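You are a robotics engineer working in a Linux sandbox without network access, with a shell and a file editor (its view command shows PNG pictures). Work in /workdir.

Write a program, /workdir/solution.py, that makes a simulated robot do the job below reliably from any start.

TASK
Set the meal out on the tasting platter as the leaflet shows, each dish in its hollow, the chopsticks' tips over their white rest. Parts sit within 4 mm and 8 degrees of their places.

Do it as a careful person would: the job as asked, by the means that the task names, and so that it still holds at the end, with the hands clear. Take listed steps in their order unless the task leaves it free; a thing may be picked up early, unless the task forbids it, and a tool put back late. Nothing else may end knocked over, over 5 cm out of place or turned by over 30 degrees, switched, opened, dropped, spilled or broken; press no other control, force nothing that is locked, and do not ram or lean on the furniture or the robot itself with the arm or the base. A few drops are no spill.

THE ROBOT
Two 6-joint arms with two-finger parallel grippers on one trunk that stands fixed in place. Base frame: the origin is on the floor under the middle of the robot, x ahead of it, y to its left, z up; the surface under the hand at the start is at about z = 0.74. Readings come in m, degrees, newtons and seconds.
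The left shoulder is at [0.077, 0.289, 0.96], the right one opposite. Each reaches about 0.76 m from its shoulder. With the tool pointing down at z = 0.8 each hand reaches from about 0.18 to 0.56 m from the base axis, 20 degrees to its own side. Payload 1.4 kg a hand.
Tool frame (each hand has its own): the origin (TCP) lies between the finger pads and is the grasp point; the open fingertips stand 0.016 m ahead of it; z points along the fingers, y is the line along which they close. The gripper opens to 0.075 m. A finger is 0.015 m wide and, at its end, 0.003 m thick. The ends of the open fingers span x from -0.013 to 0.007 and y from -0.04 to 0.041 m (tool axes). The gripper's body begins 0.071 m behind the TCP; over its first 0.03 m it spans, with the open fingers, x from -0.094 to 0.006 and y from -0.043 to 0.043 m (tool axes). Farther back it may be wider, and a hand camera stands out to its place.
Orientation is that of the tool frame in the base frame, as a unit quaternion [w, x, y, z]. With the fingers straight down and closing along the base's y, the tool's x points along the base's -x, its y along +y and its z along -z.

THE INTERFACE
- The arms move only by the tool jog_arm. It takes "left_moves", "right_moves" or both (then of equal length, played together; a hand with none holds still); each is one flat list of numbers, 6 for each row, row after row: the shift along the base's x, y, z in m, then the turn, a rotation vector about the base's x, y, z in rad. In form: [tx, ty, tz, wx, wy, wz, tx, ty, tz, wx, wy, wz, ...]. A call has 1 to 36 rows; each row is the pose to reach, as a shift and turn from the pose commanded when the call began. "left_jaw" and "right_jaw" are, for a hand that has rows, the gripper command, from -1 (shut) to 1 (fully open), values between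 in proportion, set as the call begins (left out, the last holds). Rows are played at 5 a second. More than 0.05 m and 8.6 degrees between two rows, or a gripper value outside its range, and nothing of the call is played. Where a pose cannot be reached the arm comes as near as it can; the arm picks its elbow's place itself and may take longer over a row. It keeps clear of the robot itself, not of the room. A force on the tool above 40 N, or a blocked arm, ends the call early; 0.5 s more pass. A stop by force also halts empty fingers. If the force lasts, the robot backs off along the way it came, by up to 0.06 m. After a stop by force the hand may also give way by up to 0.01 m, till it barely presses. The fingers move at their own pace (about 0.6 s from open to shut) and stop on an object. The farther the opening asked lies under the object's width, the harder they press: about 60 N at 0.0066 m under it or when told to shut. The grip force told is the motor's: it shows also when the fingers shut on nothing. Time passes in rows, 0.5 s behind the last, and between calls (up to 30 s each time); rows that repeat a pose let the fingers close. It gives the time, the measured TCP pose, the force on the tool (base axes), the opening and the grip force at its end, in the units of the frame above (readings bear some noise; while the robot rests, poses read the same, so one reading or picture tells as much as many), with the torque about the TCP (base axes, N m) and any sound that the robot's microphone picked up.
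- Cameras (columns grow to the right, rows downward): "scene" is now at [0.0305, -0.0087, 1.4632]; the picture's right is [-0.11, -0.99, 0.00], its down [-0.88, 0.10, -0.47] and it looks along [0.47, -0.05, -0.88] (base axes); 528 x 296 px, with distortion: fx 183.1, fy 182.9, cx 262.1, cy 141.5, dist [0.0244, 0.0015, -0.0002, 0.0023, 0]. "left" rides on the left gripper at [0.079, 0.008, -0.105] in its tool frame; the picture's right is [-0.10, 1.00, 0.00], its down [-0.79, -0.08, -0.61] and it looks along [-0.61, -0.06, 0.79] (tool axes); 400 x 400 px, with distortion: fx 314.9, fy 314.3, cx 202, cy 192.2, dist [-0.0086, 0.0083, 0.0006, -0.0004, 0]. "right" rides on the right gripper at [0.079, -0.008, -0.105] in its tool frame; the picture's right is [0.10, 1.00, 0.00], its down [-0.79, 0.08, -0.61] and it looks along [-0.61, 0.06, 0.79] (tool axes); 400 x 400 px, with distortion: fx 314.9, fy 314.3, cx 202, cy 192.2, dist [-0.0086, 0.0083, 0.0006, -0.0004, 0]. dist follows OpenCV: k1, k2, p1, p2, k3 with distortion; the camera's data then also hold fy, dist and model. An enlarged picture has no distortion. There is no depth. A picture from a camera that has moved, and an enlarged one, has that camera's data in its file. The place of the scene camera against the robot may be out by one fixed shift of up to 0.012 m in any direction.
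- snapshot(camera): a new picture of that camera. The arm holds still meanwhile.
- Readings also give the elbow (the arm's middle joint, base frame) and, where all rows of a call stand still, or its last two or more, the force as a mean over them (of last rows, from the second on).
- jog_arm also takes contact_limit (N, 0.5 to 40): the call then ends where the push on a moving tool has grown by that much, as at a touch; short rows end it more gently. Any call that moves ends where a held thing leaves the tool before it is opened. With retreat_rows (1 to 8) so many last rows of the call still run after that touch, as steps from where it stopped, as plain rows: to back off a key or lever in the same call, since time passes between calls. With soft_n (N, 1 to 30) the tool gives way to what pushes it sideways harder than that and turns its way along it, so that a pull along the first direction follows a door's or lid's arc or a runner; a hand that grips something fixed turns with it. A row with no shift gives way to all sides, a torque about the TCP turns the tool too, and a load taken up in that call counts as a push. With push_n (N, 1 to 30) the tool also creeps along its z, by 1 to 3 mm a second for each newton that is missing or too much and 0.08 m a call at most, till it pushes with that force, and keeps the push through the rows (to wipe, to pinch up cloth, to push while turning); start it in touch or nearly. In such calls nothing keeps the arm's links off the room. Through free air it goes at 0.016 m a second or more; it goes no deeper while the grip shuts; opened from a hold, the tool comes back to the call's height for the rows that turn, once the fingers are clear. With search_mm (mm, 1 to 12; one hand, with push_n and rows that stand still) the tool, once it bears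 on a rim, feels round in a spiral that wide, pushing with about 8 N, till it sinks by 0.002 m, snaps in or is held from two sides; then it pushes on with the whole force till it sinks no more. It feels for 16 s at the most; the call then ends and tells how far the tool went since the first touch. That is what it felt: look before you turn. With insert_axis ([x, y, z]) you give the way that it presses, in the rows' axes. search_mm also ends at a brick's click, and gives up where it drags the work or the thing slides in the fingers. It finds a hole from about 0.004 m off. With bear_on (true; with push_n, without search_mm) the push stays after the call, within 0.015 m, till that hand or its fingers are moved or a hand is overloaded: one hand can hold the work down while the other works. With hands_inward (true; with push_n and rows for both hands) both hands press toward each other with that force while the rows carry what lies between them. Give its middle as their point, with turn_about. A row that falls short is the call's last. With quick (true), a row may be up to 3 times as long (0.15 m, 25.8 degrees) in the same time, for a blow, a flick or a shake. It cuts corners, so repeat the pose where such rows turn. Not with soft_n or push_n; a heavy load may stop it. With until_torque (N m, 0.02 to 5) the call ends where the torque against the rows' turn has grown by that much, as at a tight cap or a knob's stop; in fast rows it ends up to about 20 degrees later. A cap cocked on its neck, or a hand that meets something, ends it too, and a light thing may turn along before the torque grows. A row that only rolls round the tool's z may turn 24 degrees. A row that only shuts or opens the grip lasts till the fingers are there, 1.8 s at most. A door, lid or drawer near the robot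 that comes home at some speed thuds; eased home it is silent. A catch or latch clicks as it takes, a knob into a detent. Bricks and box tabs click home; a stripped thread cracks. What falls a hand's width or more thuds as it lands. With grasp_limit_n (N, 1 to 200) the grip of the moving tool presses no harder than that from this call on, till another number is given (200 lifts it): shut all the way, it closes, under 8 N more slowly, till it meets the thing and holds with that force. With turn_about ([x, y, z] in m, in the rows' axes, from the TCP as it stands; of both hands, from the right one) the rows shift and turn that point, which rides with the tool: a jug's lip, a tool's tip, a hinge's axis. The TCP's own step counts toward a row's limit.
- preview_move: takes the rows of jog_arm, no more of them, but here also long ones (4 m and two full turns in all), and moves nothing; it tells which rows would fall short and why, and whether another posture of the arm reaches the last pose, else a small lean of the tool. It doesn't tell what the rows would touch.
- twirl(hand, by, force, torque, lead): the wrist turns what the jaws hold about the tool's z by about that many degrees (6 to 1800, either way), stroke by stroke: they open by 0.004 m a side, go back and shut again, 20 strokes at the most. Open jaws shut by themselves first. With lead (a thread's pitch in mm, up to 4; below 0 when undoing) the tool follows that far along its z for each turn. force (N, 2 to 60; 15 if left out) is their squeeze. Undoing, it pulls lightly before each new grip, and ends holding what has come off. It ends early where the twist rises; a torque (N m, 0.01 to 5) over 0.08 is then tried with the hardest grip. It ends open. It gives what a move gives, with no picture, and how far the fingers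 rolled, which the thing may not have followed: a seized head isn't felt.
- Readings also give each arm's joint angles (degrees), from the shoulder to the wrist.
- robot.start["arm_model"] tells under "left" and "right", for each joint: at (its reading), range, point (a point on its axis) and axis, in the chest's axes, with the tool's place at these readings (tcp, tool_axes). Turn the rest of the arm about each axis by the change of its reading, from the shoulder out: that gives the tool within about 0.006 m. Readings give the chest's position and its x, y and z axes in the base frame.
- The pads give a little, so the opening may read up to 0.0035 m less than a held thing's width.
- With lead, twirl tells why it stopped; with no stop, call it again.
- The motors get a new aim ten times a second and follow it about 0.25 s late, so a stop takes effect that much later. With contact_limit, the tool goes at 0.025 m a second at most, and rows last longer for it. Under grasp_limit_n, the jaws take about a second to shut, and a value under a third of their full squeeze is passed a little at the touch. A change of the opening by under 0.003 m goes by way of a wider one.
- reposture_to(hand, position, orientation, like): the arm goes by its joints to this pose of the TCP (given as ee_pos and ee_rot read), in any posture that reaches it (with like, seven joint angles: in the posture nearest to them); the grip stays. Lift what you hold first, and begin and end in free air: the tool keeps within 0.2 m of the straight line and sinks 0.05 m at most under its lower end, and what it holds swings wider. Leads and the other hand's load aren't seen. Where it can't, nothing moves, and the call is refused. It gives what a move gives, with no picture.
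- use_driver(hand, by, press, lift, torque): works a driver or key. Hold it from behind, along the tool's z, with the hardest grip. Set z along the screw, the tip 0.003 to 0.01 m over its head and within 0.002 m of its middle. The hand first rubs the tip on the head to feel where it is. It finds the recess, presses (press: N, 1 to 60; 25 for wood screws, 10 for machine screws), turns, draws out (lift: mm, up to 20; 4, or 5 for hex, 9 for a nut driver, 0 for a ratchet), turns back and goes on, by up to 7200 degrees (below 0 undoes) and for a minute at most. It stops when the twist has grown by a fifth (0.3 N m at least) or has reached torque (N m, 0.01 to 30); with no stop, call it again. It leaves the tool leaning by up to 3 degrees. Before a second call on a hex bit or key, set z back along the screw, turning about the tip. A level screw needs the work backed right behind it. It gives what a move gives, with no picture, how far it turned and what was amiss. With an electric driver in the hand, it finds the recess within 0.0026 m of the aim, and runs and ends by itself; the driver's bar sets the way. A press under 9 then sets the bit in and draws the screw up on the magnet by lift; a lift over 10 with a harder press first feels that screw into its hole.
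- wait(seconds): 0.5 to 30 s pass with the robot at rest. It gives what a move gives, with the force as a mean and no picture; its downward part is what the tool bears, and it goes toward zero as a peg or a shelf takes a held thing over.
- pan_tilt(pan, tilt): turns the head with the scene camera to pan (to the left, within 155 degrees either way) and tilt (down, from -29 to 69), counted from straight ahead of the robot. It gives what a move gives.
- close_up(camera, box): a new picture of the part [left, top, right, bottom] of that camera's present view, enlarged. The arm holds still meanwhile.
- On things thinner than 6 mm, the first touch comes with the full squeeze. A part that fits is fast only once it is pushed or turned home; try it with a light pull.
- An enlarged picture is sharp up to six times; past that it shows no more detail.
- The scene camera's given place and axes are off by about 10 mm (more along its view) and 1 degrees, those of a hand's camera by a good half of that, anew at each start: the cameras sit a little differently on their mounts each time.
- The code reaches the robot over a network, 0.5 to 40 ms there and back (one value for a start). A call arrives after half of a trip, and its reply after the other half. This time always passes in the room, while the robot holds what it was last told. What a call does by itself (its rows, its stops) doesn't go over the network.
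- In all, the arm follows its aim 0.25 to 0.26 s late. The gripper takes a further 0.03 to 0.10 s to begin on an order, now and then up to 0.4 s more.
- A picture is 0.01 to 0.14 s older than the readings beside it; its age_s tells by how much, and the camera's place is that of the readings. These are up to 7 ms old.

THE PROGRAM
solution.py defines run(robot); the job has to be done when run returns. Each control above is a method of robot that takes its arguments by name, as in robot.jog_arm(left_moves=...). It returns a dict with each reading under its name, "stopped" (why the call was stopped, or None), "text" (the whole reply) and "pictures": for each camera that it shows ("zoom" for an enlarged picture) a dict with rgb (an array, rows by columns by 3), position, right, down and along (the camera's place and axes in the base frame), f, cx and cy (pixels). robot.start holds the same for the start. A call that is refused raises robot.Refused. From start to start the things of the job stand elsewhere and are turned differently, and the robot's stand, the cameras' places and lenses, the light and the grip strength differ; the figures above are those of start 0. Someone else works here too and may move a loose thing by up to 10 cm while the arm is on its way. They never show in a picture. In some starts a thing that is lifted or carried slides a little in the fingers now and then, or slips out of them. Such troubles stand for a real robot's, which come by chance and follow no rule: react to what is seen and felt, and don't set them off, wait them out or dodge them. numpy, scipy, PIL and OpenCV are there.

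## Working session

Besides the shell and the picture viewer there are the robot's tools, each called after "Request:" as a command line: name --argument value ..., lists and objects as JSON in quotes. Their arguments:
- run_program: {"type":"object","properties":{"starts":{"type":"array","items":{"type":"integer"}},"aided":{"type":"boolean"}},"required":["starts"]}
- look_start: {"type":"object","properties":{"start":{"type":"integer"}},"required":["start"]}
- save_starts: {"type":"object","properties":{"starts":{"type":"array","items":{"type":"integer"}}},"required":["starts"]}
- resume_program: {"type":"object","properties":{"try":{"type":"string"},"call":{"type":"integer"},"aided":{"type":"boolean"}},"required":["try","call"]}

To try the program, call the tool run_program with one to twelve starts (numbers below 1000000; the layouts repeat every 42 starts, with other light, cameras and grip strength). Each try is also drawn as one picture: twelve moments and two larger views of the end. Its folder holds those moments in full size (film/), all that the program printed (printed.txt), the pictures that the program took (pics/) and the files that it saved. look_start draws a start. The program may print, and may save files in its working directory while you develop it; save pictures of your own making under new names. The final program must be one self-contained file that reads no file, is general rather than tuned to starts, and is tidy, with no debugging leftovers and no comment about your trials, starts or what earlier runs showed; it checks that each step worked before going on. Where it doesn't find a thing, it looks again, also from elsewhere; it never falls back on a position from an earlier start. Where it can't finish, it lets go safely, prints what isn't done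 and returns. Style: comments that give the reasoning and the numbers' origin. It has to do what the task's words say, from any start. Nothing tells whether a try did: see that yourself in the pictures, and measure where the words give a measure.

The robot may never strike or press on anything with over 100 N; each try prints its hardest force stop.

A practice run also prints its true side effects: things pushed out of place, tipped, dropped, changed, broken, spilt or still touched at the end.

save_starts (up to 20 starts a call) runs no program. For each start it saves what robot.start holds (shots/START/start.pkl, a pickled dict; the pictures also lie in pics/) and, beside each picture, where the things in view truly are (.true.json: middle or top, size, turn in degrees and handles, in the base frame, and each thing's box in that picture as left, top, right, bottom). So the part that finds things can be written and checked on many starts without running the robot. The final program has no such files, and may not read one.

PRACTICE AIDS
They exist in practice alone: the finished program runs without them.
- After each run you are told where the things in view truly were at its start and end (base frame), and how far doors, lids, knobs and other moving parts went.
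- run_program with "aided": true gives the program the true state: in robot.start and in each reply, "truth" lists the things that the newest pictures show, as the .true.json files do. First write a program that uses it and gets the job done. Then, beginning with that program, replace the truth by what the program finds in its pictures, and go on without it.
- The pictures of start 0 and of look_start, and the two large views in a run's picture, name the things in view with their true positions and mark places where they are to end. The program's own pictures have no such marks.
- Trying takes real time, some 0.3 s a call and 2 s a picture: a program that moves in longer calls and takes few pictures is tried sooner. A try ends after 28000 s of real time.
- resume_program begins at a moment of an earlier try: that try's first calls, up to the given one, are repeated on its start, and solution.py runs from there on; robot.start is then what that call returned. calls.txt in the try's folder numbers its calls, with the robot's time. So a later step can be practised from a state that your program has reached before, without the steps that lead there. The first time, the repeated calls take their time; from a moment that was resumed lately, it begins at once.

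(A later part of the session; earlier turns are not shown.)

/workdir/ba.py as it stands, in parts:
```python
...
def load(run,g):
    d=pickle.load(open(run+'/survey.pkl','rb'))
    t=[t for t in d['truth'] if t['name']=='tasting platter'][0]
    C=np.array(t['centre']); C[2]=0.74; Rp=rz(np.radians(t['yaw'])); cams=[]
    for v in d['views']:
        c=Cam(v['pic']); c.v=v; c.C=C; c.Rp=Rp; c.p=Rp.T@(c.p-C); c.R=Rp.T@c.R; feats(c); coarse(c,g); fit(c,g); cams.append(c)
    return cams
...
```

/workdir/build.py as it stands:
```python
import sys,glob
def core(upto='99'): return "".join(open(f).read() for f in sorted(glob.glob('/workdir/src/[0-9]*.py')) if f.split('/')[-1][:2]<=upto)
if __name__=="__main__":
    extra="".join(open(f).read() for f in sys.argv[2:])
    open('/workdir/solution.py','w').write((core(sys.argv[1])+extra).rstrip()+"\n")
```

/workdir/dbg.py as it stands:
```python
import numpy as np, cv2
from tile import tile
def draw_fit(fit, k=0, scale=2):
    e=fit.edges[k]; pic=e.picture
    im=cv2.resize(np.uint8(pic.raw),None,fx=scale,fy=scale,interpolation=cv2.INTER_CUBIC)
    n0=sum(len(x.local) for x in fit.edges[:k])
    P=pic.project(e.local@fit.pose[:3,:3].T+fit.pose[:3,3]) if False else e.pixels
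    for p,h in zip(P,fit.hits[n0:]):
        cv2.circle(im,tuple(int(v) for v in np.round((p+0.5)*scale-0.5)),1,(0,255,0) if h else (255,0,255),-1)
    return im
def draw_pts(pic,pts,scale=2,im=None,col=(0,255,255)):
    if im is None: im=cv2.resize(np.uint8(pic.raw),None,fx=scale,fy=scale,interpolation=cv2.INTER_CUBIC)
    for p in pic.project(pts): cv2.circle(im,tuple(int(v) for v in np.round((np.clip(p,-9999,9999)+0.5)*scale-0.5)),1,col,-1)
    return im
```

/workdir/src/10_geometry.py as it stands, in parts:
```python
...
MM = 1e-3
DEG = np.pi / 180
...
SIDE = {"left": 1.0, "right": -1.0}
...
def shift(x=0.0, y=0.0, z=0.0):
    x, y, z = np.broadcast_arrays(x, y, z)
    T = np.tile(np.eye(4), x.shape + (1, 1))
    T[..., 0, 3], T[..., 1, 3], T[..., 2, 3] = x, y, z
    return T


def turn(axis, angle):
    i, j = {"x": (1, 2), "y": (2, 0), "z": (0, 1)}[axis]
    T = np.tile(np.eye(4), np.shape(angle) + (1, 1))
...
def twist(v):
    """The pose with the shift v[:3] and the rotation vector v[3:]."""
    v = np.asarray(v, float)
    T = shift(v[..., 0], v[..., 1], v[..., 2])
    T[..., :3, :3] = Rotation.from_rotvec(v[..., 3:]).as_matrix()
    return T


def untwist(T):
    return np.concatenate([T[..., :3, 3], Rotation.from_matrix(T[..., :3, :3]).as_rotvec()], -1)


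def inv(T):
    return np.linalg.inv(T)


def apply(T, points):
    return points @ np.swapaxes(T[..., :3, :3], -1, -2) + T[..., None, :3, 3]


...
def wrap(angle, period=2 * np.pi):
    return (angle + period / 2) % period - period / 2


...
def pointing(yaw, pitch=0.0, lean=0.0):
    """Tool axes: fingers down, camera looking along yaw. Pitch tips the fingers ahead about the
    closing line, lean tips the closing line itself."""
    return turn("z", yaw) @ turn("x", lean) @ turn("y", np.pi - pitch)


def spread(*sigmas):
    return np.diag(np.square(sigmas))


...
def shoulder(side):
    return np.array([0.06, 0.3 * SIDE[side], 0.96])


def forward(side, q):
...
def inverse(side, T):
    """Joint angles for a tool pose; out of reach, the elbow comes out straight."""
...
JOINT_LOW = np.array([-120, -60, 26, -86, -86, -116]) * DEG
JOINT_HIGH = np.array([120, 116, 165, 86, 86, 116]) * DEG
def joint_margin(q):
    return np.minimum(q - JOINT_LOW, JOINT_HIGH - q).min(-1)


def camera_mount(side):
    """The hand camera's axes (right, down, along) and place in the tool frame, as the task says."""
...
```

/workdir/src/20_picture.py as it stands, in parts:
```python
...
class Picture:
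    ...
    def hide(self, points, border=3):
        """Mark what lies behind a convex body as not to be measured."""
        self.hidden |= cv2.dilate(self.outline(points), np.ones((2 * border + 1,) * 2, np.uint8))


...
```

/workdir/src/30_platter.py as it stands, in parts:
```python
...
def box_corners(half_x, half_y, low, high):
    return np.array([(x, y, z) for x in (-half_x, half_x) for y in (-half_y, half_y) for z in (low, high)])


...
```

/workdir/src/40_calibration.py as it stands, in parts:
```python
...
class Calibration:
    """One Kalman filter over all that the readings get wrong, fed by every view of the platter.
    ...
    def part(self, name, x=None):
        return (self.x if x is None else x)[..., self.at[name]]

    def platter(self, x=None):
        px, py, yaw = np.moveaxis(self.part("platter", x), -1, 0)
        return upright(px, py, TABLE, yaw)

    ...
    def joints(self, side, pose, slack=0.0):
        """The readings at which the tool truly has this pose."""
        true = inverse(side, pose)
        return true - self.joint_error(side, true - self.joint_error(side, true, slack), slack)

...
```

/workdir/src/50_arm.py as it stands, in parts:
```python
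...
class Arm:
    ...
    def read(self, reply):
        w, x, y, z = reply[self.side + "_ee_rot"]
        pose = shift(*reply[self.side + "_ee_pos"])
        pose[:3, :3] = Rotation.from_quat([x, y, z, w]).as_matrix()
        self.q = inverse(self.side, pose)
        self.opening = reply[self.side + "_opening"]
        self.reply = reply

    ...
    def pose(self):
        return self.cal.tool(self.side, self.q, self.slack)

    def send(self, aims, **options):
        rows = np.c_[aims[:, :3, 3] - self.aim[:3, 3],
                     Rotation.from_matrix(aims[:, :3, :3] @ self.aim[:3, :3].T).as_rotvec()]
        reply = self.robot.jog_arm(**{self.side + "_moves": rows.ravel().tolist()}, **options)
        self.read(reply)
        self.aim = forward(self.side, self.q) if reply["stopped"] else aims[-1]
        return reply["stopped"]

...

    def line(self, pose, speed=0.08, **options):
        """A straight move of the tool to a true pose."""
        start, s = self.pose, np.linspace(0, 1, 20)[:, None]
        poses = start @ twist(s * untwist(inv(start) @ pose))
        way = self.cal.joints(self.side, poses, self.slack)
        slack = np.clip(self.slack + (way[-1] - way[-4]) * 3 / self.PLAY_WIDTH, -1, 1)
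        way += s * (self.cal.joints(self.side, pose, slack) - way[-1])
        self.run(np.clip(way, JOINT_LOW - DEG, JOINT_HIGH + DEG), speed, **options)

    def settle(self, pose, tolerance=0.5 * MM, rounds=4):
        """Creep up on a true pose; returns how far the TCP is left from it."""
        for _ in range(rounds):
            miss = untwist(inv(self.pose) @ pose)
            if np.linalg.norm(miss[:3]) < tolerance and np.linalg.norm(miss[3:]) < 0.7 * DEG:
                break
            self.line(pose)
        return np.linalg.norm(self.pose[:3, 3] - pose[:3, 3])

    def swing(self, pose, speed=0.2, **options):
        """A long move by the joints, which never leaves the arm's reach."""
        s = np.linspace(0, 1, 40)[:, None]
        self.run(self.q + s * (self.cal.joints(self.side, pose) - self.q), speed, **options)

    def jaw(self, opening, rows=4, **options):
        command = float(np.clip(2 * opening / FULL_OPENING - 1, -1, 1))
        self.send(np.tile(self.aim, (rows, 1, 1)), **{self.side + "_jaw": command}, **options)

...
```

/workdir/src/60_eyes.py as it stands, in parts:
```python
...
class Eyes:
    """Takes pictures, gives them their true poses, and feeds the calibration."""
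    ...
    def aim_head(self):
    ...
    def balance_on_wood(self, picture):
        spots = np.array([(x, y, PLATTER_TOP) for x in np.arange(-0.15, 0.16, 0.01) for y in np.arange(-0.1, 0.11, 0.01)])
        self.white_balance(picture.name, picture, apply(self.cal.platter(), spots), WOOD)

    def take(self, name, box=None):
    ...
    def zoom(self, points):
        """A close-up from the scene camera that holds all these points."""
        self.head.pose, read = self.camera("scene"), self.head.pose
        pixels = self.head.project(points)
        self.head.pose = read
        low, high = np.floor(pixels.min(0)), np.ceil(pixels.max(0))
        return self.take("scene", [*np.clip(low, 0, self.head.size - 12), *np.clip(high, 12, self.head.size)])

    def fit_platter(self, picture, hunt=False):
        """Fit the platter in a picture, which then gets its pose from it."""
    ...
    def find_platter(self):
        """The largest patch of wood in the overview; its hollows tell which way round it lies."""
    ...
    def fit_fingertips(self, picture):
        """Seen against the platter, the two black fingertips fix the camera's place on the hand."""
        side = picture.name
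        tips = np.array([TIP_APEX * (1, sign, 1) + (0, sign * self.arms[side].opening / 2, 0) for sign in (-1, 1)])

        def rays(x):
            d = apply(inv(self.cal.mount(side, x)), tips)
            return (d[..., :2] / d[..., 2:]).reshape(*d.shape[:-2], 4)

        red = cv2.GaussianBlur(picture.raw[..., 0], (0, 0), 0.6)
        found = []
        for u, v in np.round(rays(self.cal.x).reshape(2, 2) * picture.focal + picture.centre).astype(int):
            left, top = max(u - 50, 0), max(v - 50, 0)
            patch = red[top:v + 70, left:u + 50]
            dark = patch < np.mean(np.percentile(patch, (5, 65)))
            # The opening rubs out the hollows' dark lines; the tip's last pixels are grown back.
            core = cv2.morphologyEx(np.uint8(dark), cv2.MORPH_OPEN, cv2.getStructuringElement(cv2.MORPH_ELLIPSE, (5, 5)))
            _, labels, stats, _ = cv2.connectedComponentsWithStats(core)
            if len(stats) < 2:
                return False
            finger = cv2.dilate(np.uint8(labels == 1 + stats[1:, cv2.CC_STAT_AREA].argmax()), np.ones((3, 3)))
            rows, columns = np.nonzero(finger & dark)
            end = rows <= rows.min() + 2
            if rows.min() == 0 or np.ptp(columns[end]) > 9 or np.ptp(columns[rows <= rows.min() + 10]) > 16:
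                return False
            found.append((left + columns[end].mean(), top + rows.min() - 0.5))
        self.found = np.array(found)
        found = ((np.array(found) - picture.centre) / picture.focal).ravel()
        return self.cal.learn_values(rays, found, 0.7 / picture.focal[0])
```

View /workdir/my/a.png

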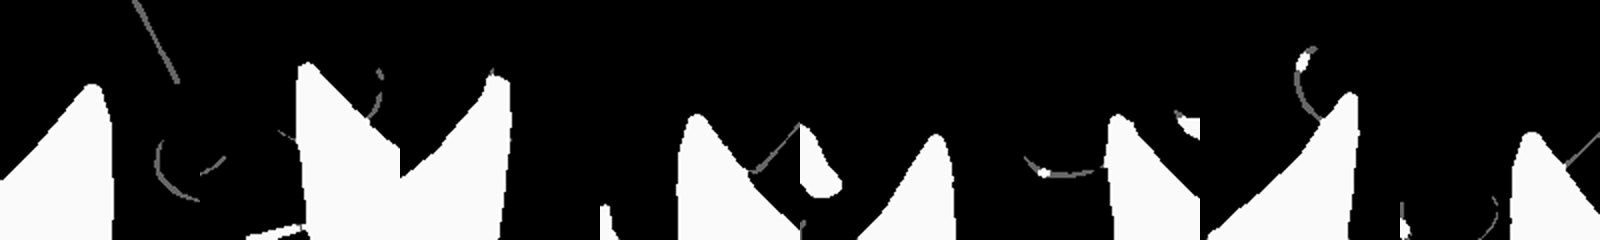

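```bash
cd /workdir && python3 - <<'EOF'
p='src/60_eyes.py'; s=open(p).read()
s=s.replace("dark = patch < np.mean(np.percentile(patch, (5, 65)))","dark = patch < np.percentile(patch, (5, 65)) @ (0.62, 0.38)")
s=s.replace("rows.min() + 10]) > 16:","rows.min() + 10]) > 22:")
s=s.replace("top + rows.min() - 0.5))","top + rows.min() - 0.8))")
open(p,'w').write(s)
EOF
python3 t.py
```

```text
[0.88 0.98 1.14] True 0.9774193548387097 [  510.69  -103.88 -1609.02    -1.34     1.02    -0.63     8.94     8.29    -7.15] 1.231515884399414
left True [105.61 151.2  293.   136.2 ] [ 1.    4.56  9.73 -1.88  1.17 -4.43] [0.89 0.98 1.13]
left True [127.5 149.2 269.8 138.2] [ 0.97  4.52 10.03 -1.92  1.49 -5.69] [0.89 0.97 1.14]
left True [147.64 145.2  246.63 140.2 ] [ 1.47  4.56 10.44 -2.2  -0.52 -9.75] [0.9  0.98 1.13]
left True [171.2  146.2  224.75 141.2 ] [ 1.19  4.55 10.45 -2.05  0.97 -8.94] [0.9  0.98 1.13]
left 0 True 0.81 314 [ 2.04  2.98 -2.4 ] 0.47
left 1 True 0.88 409 [-1.43 -0.02 -2.11] 0.3
left 2 True 0.76 212 [-0.07  1.11 -0.32] 0.27
left 3 True 0.81 352 [ 1.26 -0.34  0.55] 0.29
left 4 True 0.82 401 [ 0.65 -0.45  0.93] 0.07
left 5 True 0.87 239 [-0.25  0.3  -1.77] 0.06
left 6 True 0.87 220 [0.16 0.36 0.23] 0.06
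left 12 True 0.83 365 [-0.03 -0.76  0.78] 0.07
left 18 True 0.84 306 [-0.    0.36  1.06] 0.07
left 24 True 0.93 458 [-0.88 -0.68  0.89] 0.07
left 30 True 0.89 260 [-0.49 -1.1  -0.1 ] 0.06
   zero [ 0.12  0.67 -1.82 -0.69 -0.35 -0.76]
   sag [-0.01  2.06  0.77]
   play [0.19 0.06 0.05 0.04 0.1  0.06]
   mount [ 0.32  6.15 10.25  9.85  6.8  -6.39] platter [ 505.22 -112.43] -92.35877419653922
right False [171.2  146.2  224.75 141.2 ] [0. 0. 0. 0. 0. 0.] [0.94 0.97 1.09]
right True [131.68 150.2  267.2  160.2 ] [ 1.42  0.68  3.59 -0.62 -0.33  6.04] [0.94 0.97 1.09]
right True [154.29 151.2  245.87 158.2 ] [ 1.37  0.8   3.5  -0.71 -0.24  6.42] [0.94 0.97 1.09]
right True [175.   153.2  225.71 157.2 ] [ 1.34  0.76  3.58 -0.71 -0.09  6.35] [0.95 0.97 1.08]
right 0 True 1.0 416 [ 0.12 -5.04 -3.23] 0.45
right 1 True 0.94 313 [-1.3  -3.32  2.75] 0.33
right 2 True 1.0 264 [-1.64  0.65  0.36] 0.23
right 3 True 0.96 288 [-1.19 -4.02 -0.98] 0.24
right 4 True 0.93 308 [ 0.22  0.69 -0.49] 0.06
right 5 True 0.97 429 [ 0.14 -0.51  0.1 ] 0.07
right 6 True 0.96 352 [-0.2   0.29 -0.06] 0.07
right 12 True 0.99 287 [ 0.25 -0.11  0.73] 0.07
right 18 True 0.98 411 [-0.06  0.65  0.13] 0.07
right 24 True 0.93 316 [-0.17  0.34  0.54] 0.07
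right 30 True 0.88 319 [-0.27  0.6   0.54] 0.07
   zero [-1.03  0.36 -1.7   1.39  1.08  1.45]
   sag [-0.04  2.6   0.61]
   play [0.19 0.08 0.04 0.03 0.12 0.04]
   mount [  0.06  -0.73   3.52 -10.74   8.91   8.3 ] platter [ 497.93 -120.52] -93.31811288778547
[0.88 0.98 1.14] True 0.9984 [  472.38    -5.35 -1628.41    -1.03    13.15    15.95    12.54     6.49    -5.72] 1.3661198616027832
left True [127.5  176.2  298.71 162.2 ] [-4.91 -4.72 -2.37  1.49 -1.6   0.11] [0.85 0.99 1.16]
left True [147.63 175.2  276.75 163.2 ] [-4.78 -4.7  -2.35  1.65 -2.23  3.26] [0.84 0.99 1.17]
left True [167.83 173.2  255.07 164.2 ] [-4.6  -4.62 -2.39  1.71 -3.19  5.24] [0.84 0.99 1.16]
left True [187.  171.2 236.  167.2] [-4.61 -4.63 -2.37  1.71 -3.12  5.07] [0.85 0.99 1.16]
left 0 True 0.75 283 [-3.29  2.79 -2.7 ] 0.47
left 1 True 0.81 364 [-1.    0.8  -1.31] 0.35
left 2 True 0.87 223 [-1.33  0.3  -2.04] 0.26
left 3 True 0.84 239 [ 0.09  1.13 -0.84] 0.26
left 4 True 0.97 264 [-0.04 -0.55  1.08] 0.07
left 5 True 0.66 241 [ 0.49  0.04 -0.39] 0.07
left 6 True 0.94 370 [-0.01  0.12  0.55] 0.07
left 12 True 0.94 336 [-0.36  0.18 -0.17] 0.07
left 18 True 0.77 264 [ 1.66 -1.3   0.22] 0.07
left 24 True 0.92 307 [-0.27  0.63 -1.  ] 0.07
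left 30 True 0.65 224 [ 0.01  0.68 -1.46] 0.04
   zero [-0.17  0.49 -1.51  0.05 -0.91 -0.75]
   sag [-0.04  2.2   0.54]
   play [0.19 0.07 0.06 0.05 0.09 0.04]
   mount [-4.65 -4.6  -2.87  2.2  -2.52  2.47] platter [484.76  -7.26] -93.28598354451414
right True [134.19 155.2  305.32 170.2 ] [-7.56 -1.91 -1.49  0.79 -2.04 -3.4 ] [0.8  0.99 1.21]
right True [155.93 157.2  285.   168.2 ] [-7.66 -1.86 -2.01  0.75 -1.82 -3.08] [0.81 1.   1.2 ]
right True [176.69 159.2  264.71 167.2 ] [-7.63 -1.91 -2.    0.85 -1.89 -3.68] [0.8  0.99 1.2 ]
right True [196.57 161.2  245.29 165.2 ] [-7.6  -1.94 -2.    0.89 -2.05 -3.56] [0.81 1.   1.19]
right 0 True 0.92 392 [-3.77  7.17 -3.93] 0.33
right 1 True 0.86 389 [5.59 2.45 3.87] 0.26
right 2 True 0.92 338 [ 0.86  1.73 -0.08] 0.19
right 3 True 0.95 335 [-0.34  0.2   0.97] 0.24
right 4 True 0.96 408 [-0.64  0.6   0.23] 0.05
right 5 True 0.93 208 [0.15 0.04 1.59] 0.04
right 6 True 0.96 287 [ 0.14 -0.19  0.28] 0.07
right 12 True 0.82 363 [ 0.94  0.05 -0.52] 0.07
right 18 True 0.92 234 [-0.09  0.02 -0.37] 0.06
right 24 True 0.93 334 [ 0.22 -0.07  0.03] 0.07
right 30 True 0.85 411 [ 0.15 -0.09 -0.13] 0.08
   zero [ 0.97  0.58 -1.89 -2.11 -0.21 -3.36]
   sag [-0.13  2.16  0.57]
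   play [0.17 0.05 0.05 0.03 0.1  0.06]
   mount [-6.69 -1.99 -2.3   0.48 -8.21 -4.7 ] platter [491.16   0.08] -92.06139261175208
```

```bash
cd /workdir && python3 - <<'EOF'
p='src/10_geometry.py'; s=open(p).read()
s+='''
def arc(side, start, end, n=30):
    """Tool poses on a way round the shoulder. Distance, bearing, height, yaw, lean and pitch all
    change evenly, so the way stays in reach and what the hand holds stays level."""
    ends = []
    for T in (start, end):
        x, y, z = T[:3, 3] - shoulder(side)
        bearing = np.arctan2(y, x)
        yaw, lean, pitch = Rotation.from_matrix((T @ turn("y", np.pi))[:3, :3]).as_euler("ZXY")
        ends.append((bearing, np.hypot(x, y), z, wrap(yaw - bearing), -pitch, lean))
    bearing, distance, z, yaw, pitch, lean = np.linspace(*ends, n).T
    return shift(*shoulder(side)) @ turn("z", bearing) @ shift(distance, 0, z) @ pointing(yaw, pitch, lean)


def bearing_of(side, point):
    return np.arctan2(*(point[..., :2] - shoulder(side)[:2]).T[::-1])


def viewing(side, point, distance, axes):
    """The tool pose with these axes from which the hand camera looks at a point."""
    return shift(*point) @ axes @ shift(*-(camera_mount(side) @ (0, 0, distance, 1))[:3])


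'''
s=s.replace("    return T\n\n\n\ndef arc","    return T\n\n\ndef arc")
open(p,'w').write(s)
p='src/50_arm.py'; s=open(p).read()
a=s.index("    def line("); b=s.index("    def settle(")
s=s[:a]+'''    def trace(self, poses, speed, **options):
        """Take the tool through these true poses, of which the first is the present one."""
        way = self.cal.joints(self.side, poses, self.slack)
        slack = np.clip(self.slack + (way[-1] - way[-4]) * 3 / self.PLAY_WIDTH, -1, 1)
        s = np.linspace(0, 1, len(way))[:, None]
        way += (1 - s) * (self.q - way[0]) + s * (self.cal.joints(self.side, poses[-1], slack) - way[-1])
        self.run(np.clip(way, JOINT_LOW - DEG, JOINT_HIGH + DEG), speed, **options)

    def line(self, pose, speed=0.08, **options):
        start, s = self.pose, np.linspace(0, 1, 20)[:, None]
        self.trace(start @ twist(s * untwist(inv(start) @ pose)), speed, **options)

'''+s[b:]
a=s.index("    def swing("); b=s.index("    def jaw(")
s=s[:a]+'''    def swing(self, pose, speed=0.18, **options):
        self.trace(arc(self.side, self.pose, pose), speed, **options)

'''+s[b:]
open(p,'w').write(s)
EOF
cat > x1.py <<'EOF'
import pickle
np.set_printoptions(precision=2,suppress=True,linewidth=200)
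class Rec:
    """records every call"""
    def __init__(s,r): s.r=r; s.start=r.start; s.Refused=r.Refused; s.log=[]
    def __getattr__(s,n):
        def f(**k):
            o=getattr(s.r,n)(**k); s.log.append((n,k,o)); return o
        return f
def park(side): return shift(0.14,0.53*SIDE[side],1.0)@pointing(70*DEG*SIDE[side])
def run(robot):
    robot=Rec(robot); out={}; L=open('log.txt','w')
    def P(*a): print(*a,file=L,flush=True)
    try:
        cal=Calibration(); arms={h:Arm(robot,h,cal) for h in SIDE}; eyes=Eyes(robot,cal,arms)
        for h in SIDE: arms[h].swing(park(h))
        eyes.aim_head(); f=eyes.find_platter(); P('platter',f.share,cal.x[:3])
        for h in SIDE:
            arm=arms[h]; c=cal.platter()[:3,3]+(0,0.03*SIDE[h],PLATTER_TOP); b=bearing_of(h,c)
            for i,(yaw,pitch,lean,d) in enumerate([(0,0,0,.33),(-45,0,0,.28),(45,0,0,.28),(0,20,0,.3),(0,0,20,.26),(0,0,-20,.26),(0,-15,0,.24),(-80,0,0,.24),(80,0,0,.24)]):
                T=viewing(h,c,d,pointing(b+yaw*DEG,pitch*DEG,lean*DEG))
                if joint_margin(cal.joints(h,T))<0: P('skip',i); continue
                arm.swing(T); miss=untwist(inv(arm.pose)@T)*1e3
                pic=eyes.take(h)
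                if i==0: eyes.balance_on_wood(pic)
                tip=eyes.fit_fingertips(pic) if i<3 else None
                before=pic.pose@shift(z=.15); f=eyes.fit_platter(pic,hunt=i<4)
                P(h,i,'miss',miss,tip,f.good,round(f.share,2),f.hits.sum(),((pic.pose@shift(z=.15))[:3,3]-before[:3,3])*1e3)
            for k in ('zero','sag','play'): P('  ',k,cal.part((h,k))/DEG)
            P('   mount',cal.part((h,'mount'))*1e3,'platter',cal.x[:2]*1e3,cal.x[2]/DEG)
            p=c+(-0.07,0.06*SIDE[h],0.045); T0=shift(*p)@pointing(bearing_of(h,p),10*DEG)
            arm.swing(shift(z=0.04)@T0); arm.line(T0); steps=[]
            for d in [(0,0,0),(0,2,0),(0,4,0),(0,3,0),(0,1,0),(0,-2,0),(0,0,0),(2,0,0),(4,0,0),(3,0,0),(0,0,0),(0,0,-3),(0,0,-13),(0,0,-10),(0,0,0)]:
                T=shift(*np.array(d)*MM)@T0; arm.line(T); m1=(arm.pose[:3,3]-T[:3,3])*1e3
                arm.read(robot.wait(seconds=0.5)); m2=(arm.pose[:3,3]-T[:3,3])*1e3
                pic=eyes.take(h); doubt=spread(3*MM,3*MM,3*MM,DEG,DEG,DEG); pic.hide(apply(cal.platter(),WOODEN_REST))
                f=Fit(PLATTER,[pic],cal.platter(),doubt); true=cal.platter()@inv(f.pose)@arm.pose
                P(d,'after call',m1,'after wait',m2,'seen',(true[:3,3]-T[:3,3])*1e3,round(f.share,2),arm.slack)
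                steps.append((d,arm.q,arm.slack,true,inverse(h,arm.aim)))
            out[h]=steps
            arm.line(shift(z=0.06)@T0)
            if h=='left':
                tr=[t for t in robot.start['truth'] if 'leaflet' in t['name'].lower() or 'manual' in t['name'].lower()]
                P([t['name'] for t in robot.start['truth']])
                q=cal.platter()[:3,3]+(0.22,-0.1,0.05)
                for k,(dd,pp) in enumerate([(0.3,25),(0.26,30)]):
                    T=viewing(h,q,dd,pointing(bearing_of(h,q),pp*DEG))
                    if joint_margin(cal.joints(h,T))>0: arm.swing(T); eyes.take(h); eyes.take(h,[100,60,300,260]); eyes.take(h,[140,120,260,240])
            arm.swing(park(h))
        out['cal']=(cal.x,cal.P)
        # the right hand as the scene camera and the left camera see it
        arms['left'].swing(shift(0.40,0.17,0.98)@pointing(-80*DEG,40*DEG)); views=[]
        for yaw in (0,90,45,-45):
            arms['right'].swing(shift(0.38,-0.13,0.93)@pointing(yaw*DEG))
            T=arms['right'].pose
            views.append((T,arms['right'].q,eyes.take('left').__dict__,eyes.zoom(apply(T,box_corners(0.14,0.1,-0.22,0.03))).__dict__))
        out['hand']=views
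    finally:
        out['log']=robot.log; pickle.dump(out,open('out.pkl','wb'))
EOF
python3 build.py 60 x1.py && python3 -c "import solution"
```

```text
(no output)
```

Request:
run_program --starts '[1]' --aided true

```text
start 1: the program ran to its end; ended at 189 s after 157 calls; force stops 0; side effects: none; picture: runs/007_start1/film.png
truly, at the start (base frame, m): tasting platter middle [0.471, 0.057, 0.76], turned -85.0 degrees; nori sushi piece middle [0.516, 0.338, 0.756], turned -40.0 degrees; cucumber sushi piece middle [0.464, 0.412, 0.756], turned 31.0 degrees; sesame sushi piece middle [0.614, 0.364, 0.752], turned 50.0 degrees; sesame sushi piece middle [0.276, 0.283, 0.752], turned -40.0 degrees; nori sushi piece middle [0.316, 0.478, 0.752], turned 35.0 degrees; cucumber sushi piece middle [0.25, 0.377, 0.752], turned -102.0 degrees; lasagne square middle [0.449, -0.216, 0.762], turned 104.0 degrees; peanut sauce pot middle [0.359, -0.331, 0.76], turned -66.0 degrees; mint summer roll middle [0.636, -0.23, 0.758], turned -160.0 degrees; small cookie sandwich middle [0.571, -0.426, 0.757], turned -3.0 degrees; chopstick rest middle [0.24, -0.062, 0.751], turned -170.0 degrees; red chopstick middle [0.277, 0.062, 0.761], turned -90.0 degrees; red chopstick middle [0.301, 0.062, 0.761], turned -90.0 degrees; chopstick holder middle [0.289, 0.047, 0.751], turned -90.0 degrees; sushi tray middle [0.45, 0.36, 0.745], turned -90.0 degrees
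truly, at the end (base frame, m): tasting platter middle [0.471, 0.057, 0.76], turned -85.0 degrees; nori sushi piece middle [0.516, 0.338, 0.756], turned -40.0 degrees; cucumber sushi piece middle [0.464, 0.412, 0.756], turned 31.0 degrees; sesame sushi piece middle [0.614, 0.364, 0.752], turned 50.0 degrees; sesame sushi piece middle [0.276, 0.283, 0.752], turned -40.0 degrees; nori sushi piece middle [0.316, 0.478, 0.752], turned 35.0 degrees; cucumber sushi piece middle [0.25, 0.377, 0.752], turned -102.0 degrees; lasagne square middle [0.449, -0.216, 0.762], turned 104.0 degrees; peanut sauce pot middle [0.359, -0.331, 0.76], turned -66.0 degrees; mint summer roll middle [0.636, -0.23, 0.758], turned -160.0 degrees; small cookie sandwich middle [0.571, -0.426, 0.757], turned -3.0 degrees; chopstick rest middle [0.24, -0.062, 0.751], turned -170.0 degrees; red chopstick middle [0.277, 0.062, 0.761], turned -90.0 degrees; red chopstick middle [0.301, 0.062, 0.761], turned -90.0 degrees; takeaway tray middle [0.447, -0.265, 0.745], turned -91.0 degrees; chopstick holder middle [0.289, 0.047, 0.751], turned -90.0 degrees
```

```bash
cd /workdir && cat runs/007_start1/log.txt; ls runs/007_start1/pics | tail -30 | tr '\n' ' '
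```

```text
platter 0.9968 [ 0.47  0.03 -1.49]
left 0 miss [  0.18   1.65  -1.51 -10.28   1.23   0.59] False True 0.87 383 [-13.84   3.47  -3.3 ]
left 1 miss [ 2.36 -1.42  0.82  7.34  6.35 -0.75] False True 0.75 331 [-4.54  6.62  1.98]
left 2 miss [-1.1   0.58 -0.89 -1.09 -7.49 -0.8 ] True True 0.93 368 [-4.4   4.18 -0.51]
left 3 miss [0.4  0.59 1.31 2.02 6.68 0.06] None True 0.81 334 [ 4.55 -3.03  0.05]
left 4 miss [-0.69  0.74 -0.18 -1.77 -4.59 -0.9 ] None True 0.91 342 [-0.19  1.11 -0.15]
left 5 miss [-0.69 -0.1   0.24  1.35 -0.47  3.59] None True 0.83 324 [0.48 0.1  0.25]
skip 6
left 7 miss [-0.74  1.15 -1.85 -4.39 -4.7   1.81] None True 0.79 250 [-1.03  0.45 -1.11]
left 8 miss [-0.03 -0.26 -1.6   0.34  4.86 -0.64] None True 0.96 320 [ 0.05  0.46 -0.17]
   zero [ 0.04  0.75 -1.37  4.11  0.38 -0.65]
   sag [-0.41  2.24  0.61]
   play [0.17 0.08 0.01 0.05 0.1  0.07]
   mount [-0.05 -2.91 -0.06 -5.47 -5.68  2.54] platter [449.3   51.78] -85.58035628939514
(0, 0, 0) after call [ 0.45  0.54 -0.34] after wait [ 0.55  0.44 -0.24] seen [ 0.77  0.8  -0.98] 0.76 [-0.75 -0.7   0.23 -1.   -1.   -1.  ]
(0, 2, 0) after call [-0.57 -0.62 -0.21] after wait [-0.67 -0.61 -0.21] seen [-0.53 -0.54 -0.72] 0.78 [ 0.9 -1.   1.  -1.   1.   1. ]
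(0, 4, 0) after call [-0.65  0.59 -0.06] after wait [-0.56  0.59 -0.01] seen [-0.81  0.58 -0.53] 0.74 [ 1.   -0.9   0.61  1.    1.    1.  ]
(0, 3, 0) after call [0.87 0.12 0.27] after wait [0.97 0.02 0.27] seen [ 0.86  0.5  -0.14] 0.77 [-0.55  1.   -1.    1.   -0.92 -1.  ]
(0, 1, 0) after call [-1.57  0.89 -1.1 ] after wait [-1.57  0.89 -1.19] seen [-1.47  1.05 -2.  ] 0.78 [-1.  -0.3  1.  -1.  -1.  -1. ]
(0, -2, 0) after call [-1.29  0.58 -0.16] after wait [-1.29  0.49 -0.16] seen [-1.29  0.84 -0.62] 0.77 [-1.    1.   -1.    0.22 -1.   -1.  ]
(0, 0, 0) after call [-1.4  -1.9  -1.62] after wait [-1.3  -1.81 -1.62] seen [-1.45 -1.43 -2.14] 0.76 [ 0.96  1.   -1.    1.    1.    1.  ]
(2, 0, 0) after call [-1.37  2.49 -1.69] after wait [-1.28  2.49 -1.69] seen [-1.32  3.03 -2.07] 0.75 [ 1.    1.   -1.    1.   -0.92  1.  ]
(4, 0, 0) after call [-0.2   0.8  -0.51] after wait [-0.11  0.71 -0.45] seen [-0.16  1.62 -0.67] 0.77 [-0.48  1.   -1.    1.   -1.    1.  ]
(3, 0, 0) after call [-1.44  0.86 -1.63] after wait [-1.53  0.77 -1.63] seen [-1.41  0.85 -2.11] 0.75 [-1.   -1.    1.   -1.    0.87  1.  ]
(0, 0, 0) after call [-1.05  0.89 -0.62] after wait [-1.05  0.89 -0.62] seen [-1.04  0.98 -0.89] 0.78 [-1. -1.  1. -1.  1. -1.]
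(0, 0, -3) after call [-2.03  0.71 -0.36] after wait [-2.03  0.71 -0.36] seen [-1.99  1.09 -0.74] 0.78 [-1.    1.    1.   -1.    0.16  1.  ]
(0, 0, -13) after call [-0.97  0.17 -1.79] after wait [-1.07  0.27 -1.78] seen [-1.06  0.4  -2.42] 0.72 [-0.01  1.    1.   -1.   -1.   -1.  ]
(0, 0, -10) after call [-0.09  0.78 -1.37] after wait [ 0.01  0.68 -1.27] seen [-0.42  0.85 -2.11] 0.75 [ 0.28 -1.   -1.    1.   -1.    1.  ]
(0, 0, 0) after call [-0.47 -0.15  1.54] after wait [-0.28 -0.15  1.63] seen [-0.28 -0.08  1.24] 0.77 [ 0.39 -1.   -1.    1.    1.    0.51]
['tasting platter', 'nori sushi piece', 'cucumber sushi piece', 'sesame sushi piece', 'sesame sushi piece', 'nori sushi piece', 'cucumber sushi piece', 'lasagne square', 'peanut sauce pot', 'mint summer roll', 'small cookie sandwich', 'chopstick rest', 'red chopstick', 'red chopstick', 'chopstick holder', 'sushi tray']
right 0 miss [-0.26  0.35 -0.59 -0.45 -5.5   0.91] False True 0.92 394 [-22.64  -1.07  -4.18]
right 1 miss [ 0.08 -0.37  2.13  2.33 11.21 -0.16] True True 0.89 384 [ 2.84 -3.17 -0.98]
right 2 miss [-0.36 -0.02 -1.2  -3.79 -5.3  -0.31] True True 0.91 396 [-0.36 -0.58  0.18]
right 3 miss [-0.45 -0.29 -0.33 -1.61  3.28  2.09] None True 0.86 368 [5.8  4.63 2.44]
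right 4 miss [-1.19 -0.52 -0.4   1.42 -4.28 -6.68] None True 0.89 346 [ 1.23 -0.27  0.16]
right 5 miss [-0.79 -0.3  -0.5  -0.37 -1.32  0.  ] None True 0.95 328 [-0.74  0.79 -1.83]
skip 6
right 7 miss [-3.74  0.2  -0.83 -2.07  1.    6.66] None True 0.93 324 [-0.05 -0.96 -0.41]
right 8 miss [ 1.3  -0.65 -2.49  2.67  4.75  0.88] None True 0.83 269 [-0.55  0.38  0.29]
   zero [ 1.08  0.23 -1.07 -0.71 -0.71  1.49]
   sag [-0.05  2.38  0.47]
   play [0.17 0.05 0.04 0.09 0.12 0.05]
   mount [ 4.21 -4.09 -3.36 -3.89  1.43  2.91] platter [459.97  68.37] -83.52466482571397
(0, 0, 0) after call [ 0.57  0.84 -0.4 ] after wait [ 0.57  1.03 -0.4 ] seen [ 0.93  0.38 -0.77] 0.85 [-0.35 -1.    1.   -1.    1.    0.15]
(0, 2, 0) after call [2.85 0.73 2.78] after wait [2.85 0.83 2.78] seen [ 3.38 -0.11  2.49] 0.88 [ 1.  1. -1.  1.  1.  1.]
(0, 4, 0) after call [-0.06 -0.79 -1.55] after wait [-0.16 -0.79 -1.65] seen [ 0.21 -1.66 -2.17] 0.83 [ 1.    1.    0.57 -0.16 -1.    1.  ]
(0, 3, 0) after call [-1.36 -0.46 -3.23] after wait [-1.36 -0.46 -3.23] seen [-1.2  -0.94 -3.98] 0.86 [-0.45 -0.47  1.   -1.   -1.   -1.  ]
(0, 1, 0) after call [-0.81 -0.88  0.91] after wait [-0.81 -0.98  0.91] seen [-0.51 -2.28  0.68] 0.86 [-1.   -1.    1.    1.    1.    0.12]
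(0, -2, 0) after call [ 0.24 -0.36  0.64] after wait [ 0.24 -0.36  0.64] seen [ 0.97 -1.2   0.48] 0.84 [-1. -1.  1. -1. -1. -1.]
(0, 0, 0) after call [ 1.01 -1.3   0.27] after wait [ 1.11 -1.2   0.27] seen [ 2.12 -2.48  0.31] 0.89 [ 0.6   0.74  0.04 -1.    0.89  0.51]
(2, 0, 0) after call [-0.13 -0.2  -1.2 ] after wait [-0.13 -0.1  -1.2 ] seen [ 0.29 -1.13 -1.69] 0.85 [ 1.    1.   -1.    1.    1.   -0.72]
(4, 0, 0) after call [-1.32  0.82 -1.79] after wait [-1.22  0.72 -1.69] seen [-1.18  0.08 -2.06] 0.85 [-0.91  1.   -1.    1.   -1.   -1.  ]
(3, 0, 0) after call [-1.54 -0.57 -2.94] after wait [-1.64 -0.57 -2.94] seen [-0.72 -1.4  -3.14] 0.89 [-1. -1.  1. -1.  1.  1.]
(0, 0, 0) after call [ 1.38 -0.7   2.05] after wait [ 1.38 -0.7   2.15] seen [ 2.15 -1.95  1.84] 0.87 [ 0.51 -1.    1.   -1.    1.    0.22]
(0, 0, -3) after call [ 0.1  -0.7  -0.13] after wait [ 0.   -0.7  -0.32] seen [ 0.73 -1.85 -0.79] 0.86 [ 1.    1.    1.   -1.   -0.16 -1.  ]
(0, 0, -13) after call [-1.22 -1.15  1.29] after wait [-1.22 -1.15  1.29] seen [-0.57 -2.26  0.78] 0.87 [ 1.    1.    1.   -1.   -1.    0.61]
(0, 0, -10) after call [-0.58  0.9  -0.69] after wait [-0.48  0.99 -0.7 ] seen [-0.13  0.66 -1.38] 0.86 [ 1.   -1.   -0.02 -1.   -1.    1.  ]
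(0, 0, 0) after call [0.73 1.45 0.2 ] after wait [0.83 1.55 0.3 ] seen [1.17 0.7  0.15] 0.86 [-0.68 -1.   -1.    1.    1.   -0.05]
146_right.json 146_right.png 149_right.json 149_right.png 152_right.json 152_right.png 156_right.json 156_right.png 159_right.json 159_right.png 162_right.json 162_right.png 165_right.json 165_right.png 172_left.json 172_left.png 173_zoom.json 173_zoom.png 175_left.json 175_left.png 176_zoom.json 176_zoom.png 179_left.json 179_left.png 180_zoom.json 180_zoom.png 182_left.json 182_left.png 183_zoom.json 183_zoom.png 
```

```bash
cd /workdir && cat > t2.py <<'EOF'
import build,pickle
exec(build.core())
np.set_printoptions(precision=2,suppress=True,linewidth=220)
o=pickle.load(open('runs/007_start1/out.pkl','rb'))
print([ (k,v) for k,v in o['log'][5][2].items() if k not in('pictures','truth','text')][:30])
for h in SIDE:
    prev=None
    for d,q,sl,true,aim in o[h]:
        if prev is not None: print(h[0],'dq',(q-prev[0])/DEG,'daim',(aim-prev[1])/DEG,'lead',(aim-q)/DEG)
        prev=(q,aim)
EOF
python3 t2.py
```

```text
[('stopped', None), ('3.57 times; it has an f, cx and cy of its own', '')]
l dq [ 0.32 -0.43  0.68 -0.42  0.33  0.64] daim [ 0.61 -0.26  1.49 -0.07  0.78  1.04] lead [ 0.21 -0.6   0.26  0.    0.26  0.19]
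l dq [ 0.44 -0.07  0.08  0.36  0.08  0.4 ] daim [ 0.43  0.   -0.92  0.71  0.05  0.29] lead [ 0.19 -0.52 -0.73  0.35  0.23  0.07]
l dq [-0.32  0.51 -0.68  0.3  -0.23 -0.76] daim [-0.66  1.57 -0.29  0.03 -0.7  -1.06] lead [-0.15  0.54 -0.34  0.08 -0.24 -0.23]
l dq [-0.42 -0.11  0.41 -0.3  -0.08 -0.18] daim [-0.54 -1.38  1.05 -0.69 -0.07 -0.25] lead [-0.28 -0.74  0.29 -0.32 -0.23 -0.31]
l dq [-0.51  0.14 -0.36  0.13 -0.24 -0.23] daim [-0.4   1.89 -1.64  1.   -0.22 -0.29] lead [-0.16  1.02 -0.99  0.55 -0.21 -0.36]
l dq [ 0.41  0.35 -0.18  0.08  0.52  0.34] daim [0.94 0.03 0.29 0.04 0.94 1.02] lead [ 0.37  0.7  -0.52  0.5   0.2   0.32]
l dq [ 0.69  0.03 -0.03  0.07 -0.23  0.13] daim [ 0.43  0.02 -0.47  0.21 -0.69  0.12] lead [ 0.11  0.69 -0.96  0.64 -0.26  0.31]
l dq [-0.31  0.38 -0.98  0.39 -0.09  0.04] daim [-0.55  0.32 -0.65  0.14 -0.01  0.12] lead [-0.12  0.63 -0.62  0.39 -0.18  0.39]
l dq [-0.26 -0.3   0.55 -0.32  0.22  0.22] daim [-0.32 -1.77  1.49 -0.99  0.67  0.02] lead [-0.18 -0.84  0.32 -0.28  0.27  0.19]
l dq [-0.04 -0.58  0.7  -0.17  0.11 -0.78] daim [-0.16 -0.6   0.85 -0.27 -0.01 -1.11] lead [-0.31 -0.86  0.47 -0.38  0.15 -0.14]
l dq [-0.17  0.4   0.36 -0.49 -0.1   0.69] daim [-0.12  2.13  0.11 -0.67 -0.7   0.87] lead [-0.26  0.87  0.21 -0.55 -0.45  0.04]
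l dq [ 0.2   1.53  0.53 -2.03 -0.15 -0.5 ] daim [ 0.58  1.27  0.88 -2.05 -0.12 -0.84] lead [ 0.12  0.6   0.56 -0.57 -0.42 -0.29]
l dq [ 0.05 -0.6  -0.27  0.57 -0.27  0.23] daim [ 0.01 -2.22 -1.43  1.64 -0.05  0.78] lead [ 0.08 -1.02 -0.6   0.5  -0.2   0.26]
l dq [ 0.03 -1.61 -0.79  2.17  0.54 -0.04] daim [ 0.01 -1.36 -0.78  1.95  0.9  -0.7 ] lead [ 0.05 -0.76 -0.59  0.28  0.17 -0.4 ]
r dq [ 0.3   0.28 -1.21  1.02  0.29  0.42] daim [ 0.58  1.88 -0.64  1.34  0.22  1.01] lead [ 0.19  0.87 -0.17  0.2   0.18  0.18]
r dq [ 0.27  0.57  0.19 -0.15 -0.3   0.09] daim [ 0.3   0.34  0.9  -0.66 -0.85 -0.02] lead [ 0.22  0.64  0.54 -0.31 -0.38  0.08]
r dq [-0.29 -0.15  0.56 -0.49 -0.29 -0.52] daim [-0.58 -1.9   0.22 -0.11 -0.14 -0.73] lead [-0.07 -1.11  0.2   0.07 -0.22 -0.13]
r dq [-0.33 -0.77  0.23  0.56  0.45  0.1 ] daim [-0.52 -0.56  0.51  0.56  0.79  0.01] lead [-0.26 -0.91  0.48  0.07  0.12 -0.22]
r dq [-0.42 -0.18  0.38 -0.45 -0.46 -0.24] daim [-0.32 -0.18  0.54 -1.19 -0.75 -0.58] lead [-0.16 -0.91  0.64 -0.66 -0.17 -0.57]
r dq [ 0.32  0.2  -0.15 -0.24  0.23  0.15] daim [ 0.86  2.04 -1.57  0.19  0.73  1.01] lead [ 0.38  0.93 -0.78 -0.23  0.33  0.3 ]
r dq [ 0.29  0.51 -0.52  0.27  0.42 -0.11] daim [ 0.14  0.46 -0.75  1.24  0.08 -0.95] lead [ 0.24  0.89 -1.01  0.74  0.   -0.54]
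r dq [-0.4   0.66 -1.04  0.81 -0.61 -0.71] daim [-0.9   0.26 -0.37  0.24 -0.93 -0.33] lead [-0.26  0.49 -0.34  0.17 -0.32 -0.16]
r dq [-0.1  -0.34  0.83 -0.66  0.25  0.86] daim [-0.15 -1.96  1.54 -1.11  0.76  1.13] lead [-0.31 -1.13  0.38 -0.28  0.2   0.11]
r dq [ 0.3  -1.09  0.6  -0.19  0.13 -0.08] daim [ 0.86 -0.77  0.6  -0.23  0.26 -0.56] lead [ 0.25 -0.81  0.38 -0.32  0.33 -0.38]
r dq [ 0.21  0.7   0.36 -0.63 -0.14 -0.14] daim [ 0.24  2.35  0.24 -0.57 -0.83 -0.01] lead [ 0.28  0.84  0.26 -0.27 -0.37 -0.25]
r dq [ 0.04  0.97  0.47 -1.02 -0.13  0.16] daim [ 0.04  1.07  0.98 -1.71 -0.1   0.73] lead [ 0.28  0.93  0.76 -0.96 -0.34  0.32]
r dq [ 0.1  -0.25 -0.04 -0.36 -0.12  0.11] daim [ 0.   -2.03 -1.43  0.37 -0.04 -0.01] lead [ 0.18 -0.85 -0.62 -0.24 -0.25  0.19]
r dq [-0.33 -1.07 -1.01  1.93  0.25 -0.1 ] daim [-0.58 -1.1  -0.86  2.79  0.78 -0.72] lead [-0.07 -0.89 -0.47  0.62  0.28 -0.43]
```

```bash
cd /workdir && cat > xrec.py <<'EOF'
import pickle
np.set_printoptions(precision=2,suppress=True,linewidth=200)
class Rec:
    """records every call"""
    def __init__(s,r): s.r=r; s.start=r.start; s.Refused=r.Refused; s.log=[]
    def __getattr__(s,n):
        def f(**k):
            o=getattr(s.r,n)(**k); s.log.append((n,k,o)); return o
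        return f
EOF
cat > x2.py <<'EOF'
def run(robot):
    cal=Calibration(); arm=Arm(robot,'right',cal); out={}
    p=np.array([0.45,-0.1,0.90]); T=shift(*p)@pointing(bearing_of('right',p),10*DEG); arm.swing(T)
    a0=arm.q.copy()
    def go(aims):
        arm.send(forward('right',np.array(aims))); return np.r_[aims[-1],arm.q,np.delete(np.array(arm.reply['right_joint angles']),2)*DEG]
    S=Arm.BAND
    tr=[]
    for s in list(np.arange(0,3.01,0.08))+list(np.arange(3,-3.01,-0.08)): tr.append(go([a0+s*S]))
    out['ramp']=np.array(tr)
    rng=np.random.default_rng(0)
    # slow ramps to random targets
    for name,n in (('n1',1),('n4',4),('n10',10)):
        tr=[]; a=tr0=inverse('right',arm.aim)
        for k in range(14):
            sg=rng.choice([-1,1],6); b=arm.q+sg*(S+rng.uniform(0.1,0.6,6)*DEG); b=np.where(np.abs(b-a0)>3*DEG,arm.q-sg*(S+0.4*DEG),b)
            tr.append(go([a+(b-a)*(i+1)/n for i in range(n)]+[b])); a=b
        out[name]=np.array(tr)
    # dither
    for name,amps in (('d1',[1.6,-1.45,1.3,-1.2,1.1,-1.0,0.9,-0.8,0.7,-0.6,0.5,0]),('d2',np.repeat([1.4,-1.25,1.1,-1.0,0.9,-0.8,0.7,-0.6,0],2))):
        tr=[]
        for k in range(12):
            b=a0+rng.uniform(-0.6,0.6,6)*DEG
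            tr.append(go([b+x*S for x in amps]))
        out[name]=np.array(tr)
    pickle.dump(out,open('out.pkl','wb'))
EOF
python3 build.py 60 xrec.py x2.py
```

```text
(no output)
```

Request:
run_program --starts '[1]' --aided true

```text
start 1: the program ran to its end; ended at 244 s after 181 calls; force stops 0; side effects: none; picture: runs/008_start1/film.png
truly, at the start (base frame, m): tasting platter middle [0.471, 0.057, 0.76], turned -85.0 degrees; nori sushi piece middle [0.516, 0.338, 0.756], turned -40.0 degrees; cucumber sushi piece middle [0.464, 0.412, 0.756], turned 31.0 degrees; sesame sushi piece middle [0.614, 0.364, 0.752], turned 50.0 degrees; sesame sushi piece middle [0.276, 0.283, 0.752], turned -40.0 degrees; nori sushi piece middle [0.316, 0.478, 0.752], turned 35.0 degrees; cucumber sushi piece middle [0.25, 0.377, 0.752], turned -102.0 degrees; lasagne square middle [0.449, -0.216, 0.762], turned 104.0 degrees; peanut sauce pot middle [0.359, -0.331, 0.76], turned -66.0 degrees; mint summer roll middle [0.636, -0.23, 0.758], turned -160.0 degrees; small cookie sandwich middle [0.571, -0.426, 0.757], turned -3.0 degrees; chopstick rest middle [0.24, -0.062, 0.751], turned -170.0 degrees; red chopstick middle [0.277, 0.062, 0.761], turned -90.0 degrees; red chopstick middle [0.301, 0.062, 0.761], turned -90.0 degrees; chopstick holder middle [0.289, 0.047, 0.751], turned -90.0 degrees; sushi tray middle [0.45, 0.36, 0.745], turned -90.0 degrees
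truly, at the end (base frame, m): tasting platter middle [0.471, 0.057, 0.76], turned -85.0 degrees; nori sushi piece middle [0.516, 0.338, 0.756], turned -40.0 degrees; cucumber sushi piece middle [0.464, 0.412, 0.756], turned 31.0 degrees; sesame sushi piece middle [0.614, 0.364, 0.752], turned 50.0 degrees; sesame sushi piece middle [0.276, 0.283, 0.752], turned -40.0 degrees; nori sushi piece middle [0.316, 0.478, 0.752], turned 35.0 degrees; cucumber sushi piece middle [0.25, 0.377, 0.752], turned -102.0 degrees; lasagne square middle [0.449, -0.216, 0.762], turned 104.0 degrees; peanut sauce pot middle [0.359, -0.331, 0.76], turned -66.0 degrees; mint summer roll middle [0.636, -0.23, 0.758], turned -160.0 degrees; small cookie sandwich middle [0.571, -0.426, 0.757], turned -3.0 degrees; chopstick rest middle [0.24, -0.062, 0.751], turned -170.0 degrees; red chopstick middle [0.277, 0.062, 0.761], turned -90.0 degrees; red chopstick middle [0.301, 0.062, 0.761], turned -90.0 degrees; takeaway tray middle [0.447, -0.265, 0.745], turned -91.0 degrees; chopstick holder middle [0.289, 0.047, 0.751], turned -90.0 degrees
```

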